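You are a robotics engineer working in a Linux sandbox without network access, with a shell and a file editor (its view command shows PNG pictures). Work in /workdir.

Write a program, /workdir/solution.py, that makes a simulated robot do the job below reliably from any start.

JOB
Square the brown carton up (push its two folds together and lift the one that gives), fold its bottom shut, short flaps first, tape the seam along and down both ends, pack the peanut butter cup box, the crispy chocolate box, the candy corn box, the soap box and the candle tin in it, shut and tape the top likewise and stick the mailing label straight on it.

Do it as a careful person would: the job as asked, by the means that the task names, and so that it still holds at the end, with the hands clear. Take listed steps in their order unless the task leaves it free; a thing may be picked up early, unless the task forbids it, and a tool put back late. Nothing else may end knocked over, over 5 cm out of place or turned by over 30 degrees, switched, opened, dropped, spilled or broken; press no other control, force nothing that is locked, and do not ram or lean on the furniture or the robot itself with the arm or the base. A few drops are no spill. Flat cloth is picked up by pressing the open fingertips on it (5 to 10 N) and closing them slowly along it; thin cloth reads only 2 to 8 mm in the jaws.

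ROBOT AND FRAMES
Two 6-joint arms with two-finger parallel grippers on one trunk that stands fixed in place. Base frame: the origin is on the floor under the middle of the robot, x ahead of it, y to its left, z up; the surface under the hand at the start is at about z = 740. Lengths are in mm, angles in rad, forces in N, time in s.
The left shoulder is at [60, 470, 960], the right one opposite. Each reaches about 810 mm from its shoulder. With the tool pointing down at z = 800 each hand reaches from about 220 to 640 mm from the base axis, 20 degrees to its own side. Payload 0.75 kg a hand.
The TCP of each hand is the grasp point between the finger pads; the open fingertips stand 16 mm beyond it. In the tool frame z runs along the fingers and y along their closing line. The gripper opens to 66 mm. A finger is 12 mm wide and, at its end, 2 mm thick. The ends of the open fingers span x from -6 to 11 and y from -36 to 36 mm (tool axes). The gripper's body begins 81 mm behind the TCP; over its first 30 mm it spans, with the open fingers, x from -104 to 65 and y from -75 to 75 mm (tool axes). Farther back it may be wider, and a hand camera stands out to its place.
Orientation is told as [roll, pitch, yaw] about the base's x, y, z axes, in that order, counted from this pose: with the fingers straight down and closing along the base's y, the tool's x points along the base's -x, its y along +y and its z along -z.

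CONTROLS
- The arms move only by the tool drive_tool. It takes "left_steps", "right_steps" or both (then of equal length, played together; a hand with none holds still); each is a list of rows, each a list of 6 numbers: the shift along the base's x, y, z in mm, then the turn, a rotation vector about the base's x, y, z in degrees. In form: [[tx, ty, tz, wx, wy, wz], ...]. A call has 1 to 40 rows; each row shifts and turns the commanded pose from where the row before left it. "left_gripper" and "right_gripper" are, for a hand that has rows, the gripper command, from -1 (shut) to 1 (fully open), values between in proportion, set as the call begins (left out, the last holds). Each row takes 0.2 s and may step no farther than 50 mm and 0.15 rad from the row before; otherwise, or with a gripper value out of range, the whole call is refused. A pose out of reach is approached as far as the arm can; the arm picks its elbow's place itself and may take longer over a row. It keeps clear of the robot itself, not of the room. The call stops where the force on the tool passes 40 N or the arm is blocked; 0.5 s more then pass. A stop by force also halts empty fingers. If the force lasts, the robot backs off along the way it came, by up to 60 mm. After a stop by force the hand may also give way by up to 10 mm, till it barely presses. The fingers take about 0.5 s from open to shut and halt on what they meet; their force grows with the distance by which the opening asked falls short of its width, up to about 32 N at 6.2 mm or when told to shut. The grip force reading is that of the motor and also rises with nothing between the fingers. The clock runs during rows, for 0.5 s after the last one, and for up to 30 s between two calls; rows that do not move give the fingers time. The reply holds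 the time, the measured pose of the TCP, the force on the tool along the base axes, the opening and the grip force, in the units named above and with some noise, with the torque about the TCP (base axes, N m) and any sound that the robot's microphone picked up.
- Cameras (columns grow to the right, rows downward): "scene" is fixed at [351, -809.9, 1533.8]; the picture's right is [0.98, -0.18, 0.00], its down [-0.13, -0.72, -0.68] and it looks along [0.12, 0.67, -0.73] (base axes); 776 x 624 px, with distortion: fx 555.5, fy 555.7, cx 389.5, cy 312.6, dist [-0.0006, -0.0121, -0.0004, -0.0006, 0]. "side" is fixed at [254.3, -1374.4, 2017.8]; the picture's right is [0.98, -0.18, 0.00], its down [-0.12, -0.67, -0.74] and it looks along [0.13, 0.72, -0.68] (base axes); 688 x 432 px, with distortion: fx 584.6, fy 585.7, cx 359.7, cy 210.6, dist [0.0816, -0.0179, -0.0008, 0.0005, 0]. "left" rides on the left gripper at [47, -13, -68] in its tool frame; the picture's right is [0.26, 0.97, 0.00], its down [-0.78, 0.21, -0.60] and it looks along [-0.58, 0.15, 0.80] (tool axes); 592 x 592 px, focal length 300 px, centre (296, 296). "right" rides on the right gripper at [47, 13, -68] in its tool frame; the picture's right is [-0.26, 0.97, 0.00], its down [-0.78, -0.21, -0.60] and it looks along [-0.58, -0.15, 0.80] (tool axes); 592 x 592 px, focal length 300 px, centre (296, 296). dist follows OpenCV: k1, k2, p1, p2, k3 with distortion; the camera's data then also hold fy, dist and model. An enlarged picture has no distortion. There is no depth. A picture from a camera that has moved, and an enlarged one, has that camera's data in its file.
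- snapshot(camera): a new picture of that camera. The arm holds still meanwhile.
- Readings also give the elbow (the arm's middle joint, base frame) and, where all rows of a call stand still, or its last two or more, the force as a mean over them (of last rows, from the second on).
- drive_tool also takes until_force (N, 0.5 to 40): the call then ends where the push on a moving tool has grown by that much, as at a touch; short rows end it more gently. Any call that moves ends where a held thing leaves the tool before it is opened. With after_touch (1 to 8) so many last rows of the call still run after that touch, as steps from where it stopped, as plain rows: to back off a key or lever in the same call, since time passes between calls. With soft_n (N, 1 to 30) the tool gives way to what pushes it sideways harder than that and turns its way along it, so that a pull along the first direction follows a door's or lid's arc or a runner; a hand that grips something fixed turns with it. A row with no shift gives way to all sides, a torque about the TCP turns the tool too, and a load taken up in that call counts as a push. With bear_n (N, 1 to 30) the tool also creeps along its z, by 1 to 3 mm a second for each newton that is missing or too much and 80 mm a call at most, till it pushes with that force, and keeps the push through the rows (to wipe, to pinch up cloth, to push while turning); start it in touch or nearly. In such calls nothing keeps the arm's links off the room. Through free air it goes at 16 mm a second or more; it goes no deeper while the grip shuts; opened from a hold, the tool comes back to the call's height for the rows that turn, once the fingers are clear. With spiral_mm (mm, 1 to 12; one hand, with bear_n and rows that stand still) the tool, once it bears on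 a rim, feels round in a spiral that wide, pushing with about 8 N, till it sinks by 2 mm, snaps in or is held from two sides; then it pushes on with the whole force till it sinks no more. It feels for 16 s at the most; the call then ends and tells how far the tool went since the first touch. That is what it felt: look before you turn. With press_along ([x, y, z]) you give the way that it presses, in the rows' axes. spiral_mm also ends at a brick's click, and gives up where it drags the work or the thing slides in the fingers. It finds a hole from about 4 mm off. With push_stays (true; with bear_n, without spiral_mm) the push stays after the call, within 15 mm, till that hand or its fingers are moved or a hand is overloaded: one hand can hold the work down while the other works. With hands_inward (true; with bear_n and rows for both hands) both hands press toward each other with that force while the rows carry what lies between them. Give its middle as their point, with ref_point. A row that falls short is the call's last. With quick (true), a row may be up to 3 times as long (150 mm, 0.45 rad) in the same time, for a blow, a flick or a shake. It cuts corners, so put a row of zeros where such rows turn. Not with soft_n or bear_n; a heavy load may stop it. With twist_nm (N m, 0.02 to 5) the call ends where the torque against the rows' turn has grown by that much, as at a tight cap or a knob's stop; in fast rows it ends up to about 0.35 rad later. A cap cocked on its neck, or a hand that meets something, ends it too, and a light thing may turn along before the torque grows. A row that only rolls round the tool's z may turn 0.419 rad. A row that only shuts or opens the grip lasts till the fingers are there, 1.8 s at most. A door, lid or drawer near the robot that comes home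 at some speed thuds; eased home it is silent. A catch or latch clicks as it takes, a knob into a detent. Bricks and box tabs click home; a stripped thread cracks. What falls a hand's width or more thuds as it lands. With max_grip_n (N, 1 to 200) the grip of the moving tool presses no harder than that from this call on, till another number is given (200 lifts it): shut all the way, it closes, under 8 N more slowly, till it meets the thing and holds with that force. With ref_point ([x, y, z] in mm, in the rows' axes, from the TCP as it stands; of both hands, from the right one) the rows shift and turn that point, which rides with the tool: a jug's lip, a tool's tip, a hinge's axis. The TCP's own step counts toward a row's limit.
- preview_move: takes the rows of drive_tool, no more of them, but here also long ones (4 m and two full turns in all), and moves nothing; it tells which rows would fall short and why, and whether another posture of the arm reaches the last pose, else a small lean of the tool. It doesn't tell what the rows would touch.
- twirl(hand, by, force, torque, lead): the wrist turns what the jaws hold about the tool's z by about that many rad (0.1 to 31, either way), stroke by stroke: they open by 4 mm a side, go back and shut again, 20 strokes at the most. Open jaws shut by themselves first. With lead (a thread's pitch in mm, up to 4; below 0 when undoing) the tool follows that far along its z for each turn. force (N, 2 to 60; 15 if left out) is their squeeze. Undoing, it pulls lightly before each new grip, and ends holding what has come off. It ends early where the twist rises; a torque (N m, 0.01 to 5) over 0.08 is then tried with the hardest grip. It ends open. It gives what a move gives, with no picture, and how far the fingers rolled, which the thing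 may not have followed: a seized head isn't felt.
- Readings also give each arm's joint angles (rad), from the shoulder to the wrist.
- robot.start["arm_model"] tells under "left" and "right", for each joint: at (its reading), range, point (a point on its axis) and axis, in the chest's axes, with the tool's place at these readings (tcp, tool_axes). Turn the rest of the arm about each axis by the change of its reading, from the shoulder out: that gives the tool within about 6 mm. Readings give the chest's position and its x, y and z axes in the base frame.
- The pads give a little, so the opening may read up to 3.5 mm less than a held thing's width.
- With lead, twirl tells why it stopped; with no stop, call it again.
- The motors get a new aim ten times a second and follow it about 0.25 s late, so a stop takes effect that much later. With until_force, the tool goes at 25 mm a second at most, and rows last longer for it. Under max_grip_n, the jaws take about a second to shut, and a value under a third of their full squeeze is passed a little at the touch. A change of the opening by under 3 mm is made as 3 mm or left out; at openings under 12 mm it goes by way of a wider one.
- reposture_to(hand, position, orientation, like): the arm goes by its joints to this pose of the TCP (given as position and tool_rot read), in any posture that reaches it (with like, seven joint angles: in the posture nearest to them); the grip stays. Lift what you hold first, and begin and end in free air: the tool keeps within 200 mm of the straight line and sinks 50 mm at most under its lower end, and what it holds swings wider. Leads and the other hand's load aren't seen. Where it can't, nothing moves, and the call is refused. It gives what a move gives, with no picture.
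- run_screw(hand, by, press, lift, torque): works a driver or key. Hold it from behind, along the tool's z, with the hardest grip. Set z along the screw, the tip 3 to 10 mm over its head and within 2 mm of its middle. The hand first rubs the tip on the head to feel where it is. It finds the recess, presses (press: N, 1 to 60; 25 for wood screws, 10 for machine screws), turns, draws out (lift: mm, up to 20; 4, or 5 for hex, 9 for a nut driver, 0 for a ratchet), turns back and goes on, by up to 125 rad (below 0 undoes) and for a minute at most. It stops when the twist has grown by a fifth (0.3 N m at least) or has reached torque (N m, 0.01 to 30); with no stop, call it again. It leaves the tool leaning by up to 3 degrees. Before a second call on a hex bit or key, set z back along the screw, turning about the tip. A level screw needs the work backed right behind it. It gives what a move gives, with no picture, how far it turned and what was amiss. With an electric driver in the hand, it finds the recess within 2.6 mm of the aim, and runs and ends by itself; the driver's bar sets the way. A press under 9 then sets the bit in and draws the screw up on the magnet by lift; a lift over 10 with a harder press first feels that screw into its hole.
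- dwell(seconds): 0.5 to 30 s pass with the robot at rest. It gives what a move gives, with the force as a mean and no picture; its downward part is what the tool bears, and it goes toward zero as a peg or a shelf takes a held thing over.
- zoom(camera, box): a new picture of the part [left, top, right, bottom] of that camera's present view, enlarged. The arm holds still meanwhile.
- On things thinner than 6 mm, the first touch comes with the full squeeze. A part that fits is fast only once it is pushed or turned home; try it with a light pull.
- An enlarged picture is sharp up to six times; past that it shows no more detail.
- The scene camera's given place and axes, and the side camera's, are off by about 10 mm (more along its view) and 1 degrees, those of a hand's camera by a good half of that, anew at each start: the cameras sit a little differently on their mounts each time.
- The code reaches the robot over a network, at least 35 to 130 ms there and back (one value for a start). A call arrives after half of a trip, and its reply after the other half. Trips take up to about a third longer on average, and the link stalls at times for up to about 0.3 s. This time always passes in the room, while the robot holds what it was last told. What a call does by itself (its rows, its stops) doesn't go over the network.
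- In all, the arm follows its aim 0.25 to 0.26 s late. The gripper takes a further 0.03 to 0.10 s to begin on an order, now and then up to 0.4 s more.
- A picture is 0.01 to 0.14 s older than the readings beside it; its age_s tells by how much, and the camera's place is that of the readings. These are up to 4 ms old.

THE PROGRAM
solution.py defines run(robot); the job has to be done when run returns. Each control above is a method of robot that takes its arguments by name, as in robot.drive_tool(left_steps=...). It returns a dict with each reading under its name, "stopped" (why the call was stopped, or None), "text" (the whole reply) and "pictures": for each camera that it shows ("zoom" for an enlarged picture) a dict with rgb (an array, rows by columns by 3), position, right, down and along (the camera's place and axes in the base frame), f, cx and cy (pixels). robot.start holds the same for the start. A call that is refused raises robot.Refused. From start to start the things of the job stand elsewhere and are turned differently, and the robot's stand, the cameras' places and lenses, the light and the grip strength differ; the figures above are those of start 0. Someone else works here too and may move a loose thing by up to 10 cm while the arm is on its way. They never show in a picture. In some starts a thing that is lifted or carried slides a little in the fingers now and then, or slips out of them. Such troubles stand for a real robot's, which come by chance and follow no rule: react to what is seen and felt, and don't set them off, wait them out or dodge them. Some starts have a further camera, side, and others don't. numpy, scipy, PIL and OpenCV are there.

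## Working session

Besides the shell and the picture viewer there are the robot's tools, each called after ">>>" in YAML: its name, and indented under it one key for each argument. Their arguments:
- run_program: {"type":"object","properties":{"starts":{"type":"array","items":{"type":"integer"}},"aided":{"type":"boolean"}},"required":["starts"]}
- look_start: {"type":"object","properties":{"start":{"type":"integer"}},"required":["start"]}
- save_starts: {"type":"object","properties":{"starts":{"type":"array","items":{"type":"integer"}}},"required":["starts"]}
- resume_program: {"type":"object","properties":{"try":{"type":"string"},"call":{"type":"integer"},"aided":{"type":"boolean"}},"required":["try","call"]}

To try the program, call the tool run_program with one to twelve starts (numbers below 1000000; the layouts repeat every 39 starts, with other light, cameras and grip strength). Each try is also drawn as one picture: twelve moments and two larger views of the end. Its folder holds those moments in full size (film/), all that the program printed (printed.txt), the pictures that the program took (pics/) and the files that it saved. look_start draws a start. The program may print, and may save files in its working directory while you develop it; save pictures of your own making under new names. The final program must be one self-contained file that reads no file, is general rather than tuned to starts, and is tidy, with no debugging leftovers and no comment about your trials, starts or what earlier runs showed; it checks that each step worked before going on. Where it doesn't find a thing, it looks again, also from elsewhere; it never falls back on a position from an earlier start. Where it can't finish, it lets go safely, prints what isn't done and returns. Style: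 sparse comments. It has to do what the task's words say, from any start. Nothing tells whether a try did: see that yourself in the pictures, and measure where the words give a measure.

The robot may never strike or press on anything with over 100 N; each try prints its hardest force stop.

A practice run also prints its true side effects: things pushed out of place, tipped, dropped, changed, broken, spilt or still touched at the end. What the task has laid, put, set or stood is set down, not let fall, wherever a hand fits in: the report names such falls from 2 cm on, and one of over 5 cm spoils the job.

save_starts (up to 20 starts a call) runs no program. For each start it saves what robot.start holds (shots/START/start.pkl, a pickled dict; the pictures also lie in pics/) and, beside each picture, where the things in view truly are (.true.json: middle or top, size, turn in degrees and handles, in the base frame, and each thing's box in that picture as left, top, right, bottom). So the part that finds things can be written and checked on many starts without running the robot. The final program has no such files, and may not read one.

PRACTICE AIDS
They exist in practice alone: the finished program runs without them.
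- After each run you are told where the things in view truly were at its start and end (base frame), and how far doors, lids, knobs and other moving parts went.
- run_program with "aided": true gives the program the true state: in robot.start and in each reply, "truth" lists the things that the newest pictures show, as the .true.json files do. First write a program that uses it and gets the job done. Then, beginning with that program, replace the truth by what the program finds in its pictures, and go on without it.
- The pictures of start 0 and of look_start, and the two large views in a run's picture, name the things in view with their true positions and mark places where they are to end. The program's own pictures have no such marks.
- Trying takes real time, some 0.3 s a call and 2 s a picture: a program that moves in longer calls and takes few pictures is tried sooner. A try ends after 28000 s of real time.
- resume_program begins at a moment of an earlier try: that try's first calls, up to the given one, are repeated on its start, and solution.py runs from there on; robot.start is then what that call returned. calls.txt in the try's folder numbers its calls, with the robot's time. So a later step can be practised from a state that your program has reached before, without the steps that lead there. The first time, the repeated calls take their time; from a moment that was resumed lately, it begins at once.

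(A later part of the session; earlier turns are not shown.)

```bash
cd /workdir && ls && wc -l src/*.py dev/*.py
```

```text
build.py
dev
exp
last.sh
mont.py
pics
runs
sh.sh
shots
solution.py
src
start0
v
  168 src/a_geometry.py
  144 src/b_rig.py
   35 src/c1_things.py
   16 src/c2_vision.py
  138 src/d_paths.py
  227 dev/bot.py
   66 dev/ctl.py
   15 dev/ex.py
   37 dev/fitarm.py
   61 dev/h.py
   54 dev/kin.py
   42 dev/lay.py
   45 dev/mock.py
   40 dev/mock2.py
   17 dev/off.py
   12 dev/rec.py
   77 dev/sfm.py
  501 dev/sol.py
  156 dev/steps.py
 1851 total
```

```bash
cd /workdir && cat src/a_geometry.py src/b_rig.py
```

```text
"""Squares, tapes, packs and labels the carton with both arms. Lengths in mm, angles in degrees (joints in rad)."""
import itertools

import cv2
import numpy as np
from scipy.optimize import least_squares
from scipy.spatial.transform import Rotation


class Trouble(Exception):
    """A step did not work."""


# ---------------------------------------------------------------- geometry

X, Y, Z = np.eye(3)
ZERO = np.zeros(3)
HANDS = ('left', 'right')
SIDE = {'left': 1, 'right': -1}
DOWN = np.diag([-1.0, 1.0, -1.0])
norm = np.linalg.norm


def vec(*values):
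    return np.array(values, float)


def unit(v):
    return np.asarray(v, float) / norm(v)


def sin(degrees):
    return np.sin(np.radians(degrees))


def cos(degrees):
    return np.cos(np.radians(degrees))


def wrap(degrees, period=360):
    return (degrees + period / 2) % period - period / 2


def cross(a, b):
    return np.array([a[1] * b[2] - a[2] * b[1], a[2] * b[0] - a[0] * b[2], a[0] * b[1] - a[1] * b[0]])


def from_rotvec(w):
    return cv2.Rodrigues(np.asarray(w, float))[0]


def to_rotvec(R):
    return Rotation.from_matrix(R).as_rotvec()


def rot(axis, degrees):
    return from_rotvec(unit(axis) * np.radians(degrees))


def aim(z, x=None, y=None):
    """Tool axes with the fingers along z and the x or y axis as near as can be to the one given."""
    z = unit(z)
    y = unit(cross(z, x) if y is None else y - z * (y @ z))
    return np.column_stack([cross(y, z), y, z])


def steps(first, last, size):
    return np.linspace(first, last, max(1, int(np.ceil(abs(last - first) / size))) + 1)


class Pose:
    """Place and axes of the TCP, with the force that the hand is to exert."""

    def __init__(self, p, R, F=ZERO):
        self.p, self.R, self.F = np.asarray(p, float), R, np.asarray(F, float)

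    def __add__(self, shift):
        return Pose(self.p + shift, self.R, self.F)

    def at(self, point):
        return self.p + self.R @ point

    def back(self, distance):
        return Pose(self.p - distance * self.R[:, 2], self.R)


TIP = vec(4, 0, 16)


def placed(p, R, F=ZERO, point=TIP):
    """The pose that puts a point of the tool at p."""
    return Pose(p - R @ point, R, F)


# ---------------------------------------------------------------- arm model

SHOULDER = {h: vec(60, 470 * SIDE[h], 960) for h in HANDS}
MIRROR = {'left': vec(-1, 1, 1, -1, 1, -1), 'right': np.ones(6)}
LOWEST = vec(-3.054, -1.815, 0.035, -3.054, -1.833, -3.054)
HIGHEST = vec(3.054, 1.222, 3.107, 3.054, 2.199, 3.054)
UPPER_ARM, FOREARM, WRIST, REACH = vec(60, 0, 300), 300, 200, 590
STIFFNESS = vec(70, 300, 230, 60, 100, 8) * 1e3
FRICTION = vec(3, 1.5, 5.5, 3.5, 4.3, 3.5) / 1e3
GEAR_LOSS = vec(0.3, 0.6, 0.6, 0.3, 0.3, 0.3)
SAG = vec(0, 39, 19, 86, 20, 0) / 1e6


def chain(hand, q):
    """TCP, tool axes, and a point and the direction of each joint's axis."""
    q = q * MIRROR[hand]
    frames = [np.eye(3)]
    for axis, angle in zip((Z, Y, Y, Z, Y, Z), q):
        frames.append(frames[-1] @ from_rotvec(axis * angle))
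    shoulder = SHOULDER[hand]
    elbow = shoulder + frames[2] @ UPPER_ARM
    wrist = elbow + FOREARM * frames[3][:, 2]
    axes = np.array([frame[:, k] for frame, k in zip(frames[1:], (2, 1, 1, 2, 1, 2))]) * MIRROR[hand][:, None]
    return wrist + WRIST * frames[6][:, 2], frames[6], np.array([shoulder, shoulder, elbow, wrist, wrist, wrist]), axes


def forward(hand, q):
    return Pose(*chain(hand, q)[:2])


def stretch(hand, pose):
    return norm(pose.at(-WRIST * Z) - SHOULDER[hand])


def inverse(hand, pose, near=None):
    """Joint angles, in the wrist posture nearest to the given ones; out of reach the arm is straight."""
    w = pose.at(-WRIST * Z) - SHOULDER[hand]
    upper = norm(UPPER_ARM)
    d = np.clip(norm(w), 60, upper + FOREARM - 0.5)
    slope = np.arctan2(np.hypot(w[0], w[1]), w[2])
    q1 = np.arctan2(w[1], w[0])
    q2 = slope - np.arccos((upper ** 2 + d * d - FOREARM ** 2) / (2 * upper * d)) - np.arctan2(*UPPER_ARM[::2])
    q3 = slope + np.arccos((FOREARM ** 2 + d * d - upper ** 2) / (2 * FOREARM * d)) - q2
    M = (from_rotvec(Z * q1) @ from_rotvec(Y * (q2 + q3))).T @ pose.R
    postures = [MIRROR[hand] * vec(q1, q2, q3, np.arctan2(s * M[1, 2], s * M[0, 2]),
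                                   s * np.arccos(np.clip(M[2, 2], -1, 1)), np.arctan2(s * M[2, 1], -s * M[2, 0]))
                for s in (1, -1)]
    if near is None:
        return postures[0]
    for q in postures:
        q[3::2] += 2 * np.pi * np.round((near - q)[3::2] / (2 * np.pi))
    return min(postures, key=lambda q: np.abs(q - near).sum())


def joint_room(q):
    return min((q - LOWEST).min(), (HIGHEST - q).min())


def deflection(hand, q, loads):
    """How far the soft joints give under the arm's own weight and under (force, tool point) loads."""
    p, R, points, axes = chain(hand, q)
    weights = np.array([points[3]] * 3 + [p - 100 * R[:, 2]] * 3)
    total = -SAG * np.cross(axes, weights - points)[:, 2]
    for force, point in loads:
        total += np.cross(axes, p + R @ point - points) @ force / STIFFNESS
    return total


def shoulder_moment(hand, pose, loads=()):
    """The weight that the shoulder has to lift, in kg m."""
    p, R, points, axes = chain(hand, inverse(hand, pose))
    masses = [(1.16, points[2]), (0.55, points[3]), (1.12, p - 100 * R[:, 2])]
    masses += [(-force[2] / 9.81, p + R @ point) for force, point in loads]
    return sum(mass * cross(point - points[1], -Z) @ axes[1] for mass, point in masses) / 1000


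# ---------------------------------------------------------------- motion

class Arm:
    """Turns true poses into commands, allowing for the joints' offsets, softness and friction."""

    def __init__(self, hand, reply):
        self.hand = hand
        self.offsets, self.mount_error = np.zeros(6), np.zeros(6)
        self.point, self.loads = TIP, []
        self.read(reply)
        self.restart()

    def read(self, reply):
        self.angles = np.delete(reply[self.hand + '_joint angles'], 2)
        self.opening = reply[self.hand + '_opening']
        self.reading = Pose(reply[self.hand + '_position'],
                            Rotation.from_euler('xyz', reply[self.hand + '_tool_rot']).as_matrix() @ DOWN)

    def restart(self):
        self.sent, self.goal, self.q = self.reading, self.pose, self.angles + self.offsets
        self.lead, self.trim = np.zeros(6), ZERO

    @property
    def pose(self):
        return forward(self.hand, self.angles + self.offsets)

    @property
    def tip(self):
        return self.pose.at(self.point)

    @property
    def error(self):
        return self.goal.at(self.point) - self.tip

    def command(self, goal, q):
        give = deflection(self.hand, q, self.loads + [(-goal.F, self.point)])
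        friction = self.lead * (FRICTION + GEAR_LOSS * np.abs(give))
        return forward(self.hand, q - give + friction - self.offsets)

    def row(self, goal):
        q = inverse(self.hand, goal + self.trim, self.q)
        if joint_room(q) < -0.05 or stretch(self.hand, goal) > REACH + 16:
            raise Trouble(f'the {self.hand} hand cannot reach {goal.p.round()}')
        self.lead = np.where(np.abs(q - self.q) > 0.0015, np.sign(q - self.q), self.lead)
        self.goal, self.q = goal, q
        command = self.command(goal, q)
        row = np.r_[command.p - self.sent.p, np.degrees(to_rotvec(command.R @ self.sent.R.T))]
        row /= max(1, norm(row[:3]) / 49.5, norm(row[3:]) / 8.5)
        row = np.r_[row[:3].round(1), row[3:].round(2)]
        self.sent = Pose(self.sent.p + row[:3], from_rotvec(np.radians(row[3:])) @ self.sent.R)
        return row.tolist()

    def between(self, a, b, share):
        R = from_rotvec(to_rotvec(b.R @ a.R.T) * share) @ a.R
        start = a.at(self.point)
        return placed(start + (b.at(self.point) - start) * share, R, a.F + (b.F - a.F) * share, self.point)


def by_hand(make):
    return {h: make(h) for h in HANDS}


class Rig:
    def __init__(self, robot):
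        self.robot = robot
        self.arms = by_hand(lambda h: Arm(h, robot.start))
        self.heard = ''

    def call(self, control, **arguments):
        reply = getattr(self.robot, control)(**arguments)
        if control != 'snapshot':
            for arm in self.arms.values():
                arm.read(reply)
            self.heard += reply.get('heard') or ''
        return reply

    def drive(self, paths, **options):
        rows = {h + '_steps': [self.arms[h].row(goal) for goal in path] for h, path in paths.items()}
        stopped = self.call('drive_tool', **rows, **options)['stopped']
        if stopped:
            for h in paths:
                self.arms[h].restart()
            raise Trouble(stopped)

    def move(self, ways, speed=28, turn=6, **options):
        """Straight lines through the poses given for each hand; speed and turn are per row."""
        ways = {h: [self.arms[h].goal] + (way if isinstance(way, list) else [way]) for h, way in ways.items()}
        paths = {h: [] for h in ways}
        for i in range(1, max(map(len, ways.values()))):
            legs = {h: (way[min(i, len(way)) - 1], way[min(i, len(way) - 1)]) for h, way in ways.items()}
            count = int(np.ceil(max(max(norm(b.p - a.p) / speed, norm(b.F - a.F) / 2.5, 0.1,
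                                        np.degrees(norm(to_rotvec(b.R @ a.R.T))) / turn) for a, b in legs.values())))
            for h, leg in legs.items():
                paths[h] += [self.arms[h].between(*leg, (k + 1) / count) for k in range(count)]
        for i in range(0, max(map(len, paths.values())), 40):
            self.drive({h: path[i:i + 40] for h, path in paths.items()}, **options)

    def swing(self, goals, turn=7.5, **options):
        """A move by the joints, into the usual wrist posture."""
        spans = {h: (self.arms[h].q, inverse(h, goal)) for h, goal in goals.items()}
        shares = steps(0, 1, 0.08 / max(np.abs(b - a).max() + 1e-6 for a, b in spans.values()))[1:]
        for h in goals:
            self.arms[h].trim = ZERO
        self.move({h: [forward(h, a + (b - a) * s) for s in shares] for h, (a, b) in spans.items()}, 42, turn, **options)

    def reposture(self, hand, goal, near=None):
        arm = self.arms[hand]
        q = inverse(hand, goal, near)
        arm.lead, arm.trim = np.zeros(6), ZERO
        command = arm.command(goal, q)
        position, angles = command.p.round(1), Rotation.from_matrix(command.R @ DOWN).as_euler('xyz').round(4)
        reply = self.call('reposture_to', hand=hand, position=position.tolist(), orientation=angles.tolist(),
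                          like=np.insert(q - arm.offsets, 2, 0).round(3).tolist())
        arm.goal, arm.q = goal, inverse(hand, goal, arm.angles)
        arm.sent = Pose(position, Rotation.from_euler('xyz', angles).as_matrix() @ DOWN)
        if reply['stopped']:
            arm.restart()
            raise Trouble(reply['stopped'])

    def correct(self, hand, axes=np.eye(3), gain=0.7):
        """Takes a part of the present error along the given axes into the coming rows."""
        arm, axes = self.arms[hand], np.reshape(axes, (-1, 3))
        arm.trim = np.clip(arm.trim + gain * axes.T @ (axes @ arm.error), -20, 20)

    def settle(self, hands, tolerance=2.0, axes=np.eye(3)):
        for _ in range(3):
            off = [h for h in hands if norm(np.reshape(axes, (-1, 3)) @ self.arms[h].error) > tolerance]
            if not off:
                return
            for h in off:
                self.correct(h, axes)
            self.drive({h: [self.arms[h].goal] for h in off})

    def shift(self, shifts, **options):
        self.move({h: Pose(self.arms[h].goal.p + shift, self.arms[h].goal.R) for h, shift in shifts.items()}, **options)

    def grip(self, hands, opening, rows=2, **options):
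        orders = {h + '_gripper': min(1.0, opening / 33 - 1) for h in hands}
        self.drive({h: [self.arms[h].goal] * rows for h in hands}, **orders, **options)

    def wait(self, seconds):
        self.call('dwell', seconds=seconds)
```

```bash
cd /workdir && cat src/c1_things.py src/c2_vision.py src/d_paths.py exp/e1.py
```

```text
# ---------------------------------------------------------------- the things

TABLE, BOARD = 740, 746
HALF_N, HALF_T, HALF_DEPTH, SKIN, FLAP = 86.5, 121.5, 50.5, 2, 86
RIM_UPRIGHT, RIM_ON_FLAPS, LYING_Z = 843, 927, 828.5
GUN_Z, ROLLER = 775, 12.5
LABEL, LABEL_Z = (114, 76), 821


class Place:
    """A spot on the table with a heading. The carton's axes are n (across the seam), t (along it) and z."""

    def __init__(self, x, y, yaw):
        self.c, self.yaw, self.R = vec(x, y, 0), yaw, rot(Z, yaw)
        self.n, self.t = self.R[:, 0], self.R[:, 1]

    def __repr__(self):
        return f'({self.c[0]:.1f}, {self.c[1]:.1f}) turned {self.yaw:.1f}'

    def at(self, n=0, t=0, z=0):
        return self.c + self.R @ vec(n, t, z)

    def local(self, points):
        return (points - self.c) @ self.R

    def moved(self, n=0, t=0, turn=0):
        return Place(*self.at(n, t)[:2], self.yaw + turn)

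    def toward(self, other, share):
        return Place(*(self.c + (other.c - self.c) * share)[:2], self.yaw + (other.yaw - self.yaw) * share)

    def tip(self, p, R, F=ZERO, point=TIP):
        return placed(self.at(*p), self.R @ R, self.R @ F, point)


# ---------------------------------------------------------------- cameras

MOUNT_AT = by_hand(lambda h: vec(47.55, -12.6 * SIDE[h], -67.77))
MOUNT_AXES = by_hand(lambda h: Rotation.from_matrix([[0.2561 * SIDE[h], -0.7757, -0.5768],
                                                     [0.9666, 0.2055 * SIDE[h], 0.1528 * SIDE[h]],
                                                     [0, -0.5967, 0.8025]]).as_matrix())


def eye(hand, place, target, roll=0):
    """The pose that has the hand's camera look from a place at a target."""
    along = unit(target - place)
    right = unit(cross(along, Z))
    R = np.column_stack([right, cross(along, right), along]) @ rot(Z, roll) @ MOUNT_AXES[hand].T
    return placed(place, R, point=MOUNT_AT[hand])


# ---------------------------------------------------------------- paths

def leaning(heading, lean, roll=0):
    """Fingers down, the wrist leaning toward a heading; unrolled, the hand's camera is on the low side."""
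    return rot(Z, heading) @ rot(Y, lean) @ aim(-Z, x=X) @ rot(Z, roll)


def bearing(v):
    return np.degrees(np.arctan2(v[1], v[0]))


def strain(hand, pose, loads=()):
    """Above zero, the pose is near the end of what the arm can do; roughly in mm."""
    q = inverse(hand, pose)
    return max(stretch(hand, pose) - 575, 200 * (0.15 - joint_room(q)), 100 * (0.3 - q[4]),
               400 * (shoulder_moment(hand, pose, loads) - 1.47))


def easiest(hand, make, choices):
    """The first choice whose pose is well within reach, else the one that is least beyond it."""
    return min(choices, key=lambda choice: max(0, strain(hand, make(choice))))


def both(make, values):
    return by_hand(lambda h: [make(h, value) for value in values])


def watching(hand, target, heading, distance, height):
    """The pose that shows a target in the part of the picture that the fingers leave free."""
    R = leaning(heading + 5 * SIDE[hand], np.degrees(np.arctan2(distance, height - target[2])) - 17)
    return placed(vec(*target[:2], height) + distance * rot(Z, heading) @ X, R, point=MOUNT_AT[hand])


def lookout(hand, place, turn=0):
    heading = bearing(SHOULDER[hand] - place.at()) + turn * SIDE[hand]
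    return watching(hand, place.at(0, 0, 850), heading, 250, 1080)


def beside_fold(hand, flat, y, z):
    return flat.tip((0, SIDE[hand] * y, z), leaning(90 * SIDE[hand], 20 if hand == 'left' else 12))


def raising_fold(flat, angle):
    radius, inset = 158, np.interp(angle, [0, 30, 60], [0, 4, 7])
    p = 0, -35 - radius * cos(angle) - inset * sin(angle), 745 + radius * sin(angle) - inset * cos(angle)
    return flat.tip(p, leaning(-90, np.interp(angle, [10, 45, 135], [12, 40, 45])))


def on_back_wall(flat, angle, above=0, force=0):
    return flat.tip((0, 50 - 173 * cos(angle), 744 + 173 * sin(angle) + above), leaning(90, 38), -force * Z)


def on_flat(hand, flat, above=0, force=0):
    return flat.tip((0, 110 * SIDE[hand], 752 + above), leaning(90 * SIDE[hand], 33), -force * Z)


def pinching(hand, centre, R, tilt, out=0, splay=0):
    """On the near short flaps of the carton; centre and R are those of the carton, unturned as it lies."""
    bend = rot(Z, -splay * SIDE[hand])
    axes = R @ bend @ leaning(180, 90 - tilt)
    hinge = vec(-47, HALF_T * SIDE[hand], 25)
    return placed(centre + R @ (hinge + bend @ vec(-36, 0, 0)) - out * axes[:, 2], axes)


def clamping(hand, centre, R, out=0, force=0):
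    """On the end walls of the carton; centre and R are those of the carton, unturned as it stands bottom up."""
    s = SIDE[hand]
    return placed(centre + R @ vec(-50, s * (HALF_T + SKIN + out), 9), R @ leaning(90 * s, 90), R @ (-s * force * Y))


def on_short_flap(hand, box, rim, angle, out=0, across=0, lean=None):
    s, radius = SIDE[hand], 52
    normal = vec(0, s * cos(angle), sin(angle))
    p = vec(across, s * (HALF_T - radius * sin(angle)), rim - 4 + radius * cos(angle)) + (4 + out) * normal
    force = 0 if out else np.interp(angle, [0, 15, 90, 150], [0, 1.5, 3, 3.5])
    return box.tip(p, leaning(90 * s, lean or min(45, 154 - angle), 180), -force * normal)


def on_long_flap(hand, box, rim, angle, out=0, press=0):
    s, radius = SIDE[hand], 62
    normal = vec(s * cos(angle), 0, sin(angle))
    p = vec(s * (HALF_N - radius * sin(angle)), 18 * s, rim + radius * cos(angle)) + (3 + out) * normal
    force = press + (0 if out else np.interp(angle, [0, 15, 90], [0, 1.5, 3.5]))

    def make(heading):
        return box.tip(p, leaning(heading, 47), -force * normal)
    return make(easiest(hand, make, range(70, 120, 5) if hand == 'left' else range(-150, -180, -5)))


def caging(hand, box, rim, out=0, above=0):
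    """The open fingers on either side of the corner that is nearest to the hand's shoulder."""
    s = SIDE[hand]

    def make(choice):
        angle, lean = choice
        middle = vec(HALF_N + SKIN - 33 * sin(angle), HALF_T + SKIN - 33 * cos(angle))
        p = s * (middle + (out + 6) * vec(cos(angle), sin(angle)))
        return box.tip((*p, rim - 20 + above), leaning(angle + 90 - 90 * s, lean))
    return make(easiest(hand, make, [(45, 15), (50, 22), (55, 29), (60, 36), (65, 43), (68, 50)]))


def straddling(box, rim, above=0, force=0):
    return box.tip((0, 70, rim + SKIN + above), leaning(90, 30), -force * Z)


def steadying(box, rim, above=0, force=0):
    def make(choice):
        return box.tip((60, choice[0], rim + SKIN + above), leaning(choice[1], 40), -force * Z)
    return make(easiest('left', make, [(-30, 15), (-30, 30), (-20, 45), (-10, 55), (0, 60)]))


class Grasp:
    """Where the tape gun is in the right hand: its roller and its axes, in tool axes."""
    ON_HANDLE = Pose(vec(-184, 33, -9), rot(Y, -38) @ DOWN @ rot(Z, 180))

    def __init__(self, pivot=8, slide=ZERO):
        self.R = rot(Y, pivot) @ self.ON_HANDLE.R.T
        self.roller = slide - self.R @ self.ON_HANDLE.p
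        self.loads = [(-4.5 * Z, self.roller + self.R @ vec(-112, 45, 0))]

    def rolling(self, box, t, z, lean, force=ZERO, skew=0):
        """The roller on the seam's plane, the handle leaning ahead."""
        gun = rot(Y, -skew) @ rot(X, -lean) @ np.column_stack([-Z, -Y, -X])
        return box.tip((0, t, z), gun @ self.R.T, force, self.roller)

    def lying(self, gun, above=0):
        return gun.tip((0, 0, GUN_Z + above), self.R.T, point=self.roller)


def holding_label(place, z, back=0, rise=0):
    """The label's near third between the fingertips, bent up by 30 degrees; place and z are those of the flat label."""
    return place.tip((-40 - back, 0, z + 12 + rise), rot(Y, 30) @ rot(Z, -40) @ aim(X, x=Y))


def patting(place, z, along, above=0, force=0):
    return place.tip((along, 0, z + above), leaning(0, 30), -force * Z)
def run(robot):
    b=Dev(robot,'062_start16',508); b.watch=['mailing label']
    L,R=b.arms['left'],b.arms['right']
    box=Place(397,-16,60.3); top=845; lab=Place(464,-469,0); spot=box.moved(-45,0,90)
    b.shift({h:Z*80 for h in HANDS})
    b.reposture('left',patting(spot,top,90,110)); P=holding_label(lab,821,35); b.reposture('right',P+Z*100)
    b.move(dict(right=P),right_gripper=.55); b.settle(['right'],1.5)
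    b.move(dict(right=holding_label(lab,821,0,-2)),speed=8); b.settle(['right'],1.5); b.status('in')
    b.grip(['right'],0,4); b.status('shut')
    b.move(dict(right=[holding_label(lab,821,-5,20),holding_label(lab,821,-14,55),holding_label(lab,821,-14,115)]),speed=10); b.tr()
    b.swing(dict(right=holding_label(spot,top,-24,95))); b.move(dict(right=holding_label(spot,top,-24,66))); b.settle(['right'],1.5); b.status('over'); b.peek('over',at=spot.at(z=top),r=170); b.hp('left')
    b.move(dict(right=[holding_label(spot,top,-24,55),holding_label(spot,top,-12,35),holding_label(spot,top,-4,18),holding_label(spot,top,0,2)]),speed=5); b.status('laid'); b.peek('laid',at=spot.at(z=top),r=170)
    b.move(dict(left=patting(spot,top,38,15)),left_gripper=.3); b.settle(['left'])
    b.move(dict(left=patting(spot,top,38,0,6)),speed=6); b.move(dict(left=[patting(spot,top,38,12),patting(spot,top,0,12),patting(spot,top,0,0,6)]),speed=8); b.status('pat'); b.peek('pat',at=spot.at(z=top),r=170)
    b.grip(['right'],16,2); b.peek('open',at=spot.at(z=top),r=170)
    b.move(dict(right=[holding_label(spot,top,30,0),holding_label(spot,top,60,10)]),speed=6); b.status('off'); b.peek('off',at=spot.at(z=top),r=170)
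    b.move(dict(right=holding_label(spot,top,110,90)))
    b.move(dict(left=[patting(spot,top,0,25),patting(spot,top,-38,25),patting(spot,top,-38,0,6),patting(spot,top,-38,40)]),speed=8); b.move(dict(left=patting(spot,top,60,130)))
    b.peek('end',at=spot.at(z=top),r=170); log(spot,b.thing('mailing label')); b.hp('left'); b.wait(.5); b.save()
```

>>> resume_program:
  try: "062_start16"
  call: 508
  aided: true

```text
start 16: the program ran to its end; ended at 1021 s after 29 calls; force stops 0; side effects: none; picture: runs/065_start16/film.png
truly, at the start (base frame, mm): brown carton middle [439.0, 75.0, 742.0], turned -90.0 degrees; peanut butter cup box middle [611.0, 437.0, 760.0], turned -6.0 degrees; brown carton inside top [394.0, 75.0, 828.0], turned -90.0 degrees; crispy chocolate box middle [601.0, 345.0, 759.0], turned -4.0 degrees; candy corn box middle [477.0, 452.0, 761.0], turned -9.0 degrees; soap box middle [472.0, 359.0, 761.0], turned -6.0 degrees; candle tin middle [384.0, 408.0, 764.0], turned -96.0 degrees; mailing label middle [464.0, -469.0, 821.0], turned -90.0 degrees; brown carton back bottom flap middle [345.0, -95.0, 752.0], turned to 0.0 degrees (shut 90.0, open 0.0); brown carton front bottom flap middle [345.0, 75.0, 742.0], turned to 0.0 degrees (shut 90.0, open 0.0); brown carton left bottom flap middle [349.0, 110.0, 749.0], turned to 0.0 degrees (shut 90.0, open 0.0); brown carton back wall middle [439.0, -95.0, 752.0], turned to 178.0 degrees (shut 90.0, open 0.0); brown carton right bottom flap middle [349.0, -130.0, 745.0], turned to -0.0 degrees (shut 90.0, open 0.0); brown carton left wall middle [439.0, 110.0, 749.0], turned to 2.0 degrees (shut 90.0, open 0.0); brown carton right wall middle [439.0, -130.0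, 745.0], turned to 2.0 degrees (shut 90.0, open 0.0); brown carton back top flap middle [533.0, -95.0, 752.0], turned to 0.0 degrees (shut 90.0, open 0.0)
truly, at the end (base frame, mm): brown carton middle [359.0, -92.0, 792.0], turned 151.0 degrees; mailing label middle [365.0, -63.0, 845.0], turned 63.0 degrees; brown carton left top flap middle [467.0, -54.0, 839.0], turned to 90.2 degrees (shut 90.0, open 0.0); brown carton right top flap middle [331.0, 25.0, 839.0], turned to 89.7 degrees (shut 90.0, open 0.0); brown carton front top flap middle [380.0, -54.0, 843.0], turned to 89.9 degrees (shut 90.0, open 0.0); brown carton left wall middle [505.0, -74.0, 792.0], turned to 87.7 degrees (shut 90.0, open 0.0); brown carton back top flap middle [417.0, 25.0, 843.0], turned to 90.0 degrees (shut 90.0, open 0.0); brown carton right wall middle [292.0, 45.0, 792.0], turned to 87.7 degrees (shut 90.0, open 0.0); brown carton back wall middle [438.0, 63.0, 792.0], turned to 92.3 degrees (shut 90.0, open 0.0); black tape gun middle [463.0, -330.0, 775.0], turned -2.0 degrees; tool board middle [459.0, -395.0, 743.0], turned -90.0 degrees; carton leaflet middle [829.0, -10.0, 873.0], turned -90.0 degrees; label feeder middle [490.0, -469.0, 783.0], turned -90.0 degrees
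truly, parts that move: brown carton back bottom flap turns from 90 (shut) to 0 (open) degrees: 0 at the start, 0 to 0 on the way, 0 at the end; brown carton front bottom flap turns from 90 (shut) to 0 (open) degrees: 0 at the start, 0 to 0 on the way, 0 at the end; brown carton left bottom flap turns from 90 (shut) to 0 (open) degrees: 0 at the start, 0 to 0 on the way, 0 at the end; brown carton back wall turns from 90 (shut) to 0 (open) degrees: 178 at the start, 92.2 to 178 on the way, 92.3 at the end; brown carton right bottom flap turns from 90 (shut) to 0 (open) degrees: -0 at the start, -0 to -0 on the way, -0 at the end; brown carton left wall turns from 90 (shut) to 0 (open) degrees: 2 at the start, 2 to 87.7 on the way, 87.7 at the end; brown carton right wall turns from 90 (shut) to 0 (open) degrees: 2 at the start, 2 to 87.7 on the way, 87.7 at the end; brown carton back top flap turns from 90 (shut) to 0 (open) degrees: 0 at the start, 0 to 90.2 on the way, 90 at the end
```

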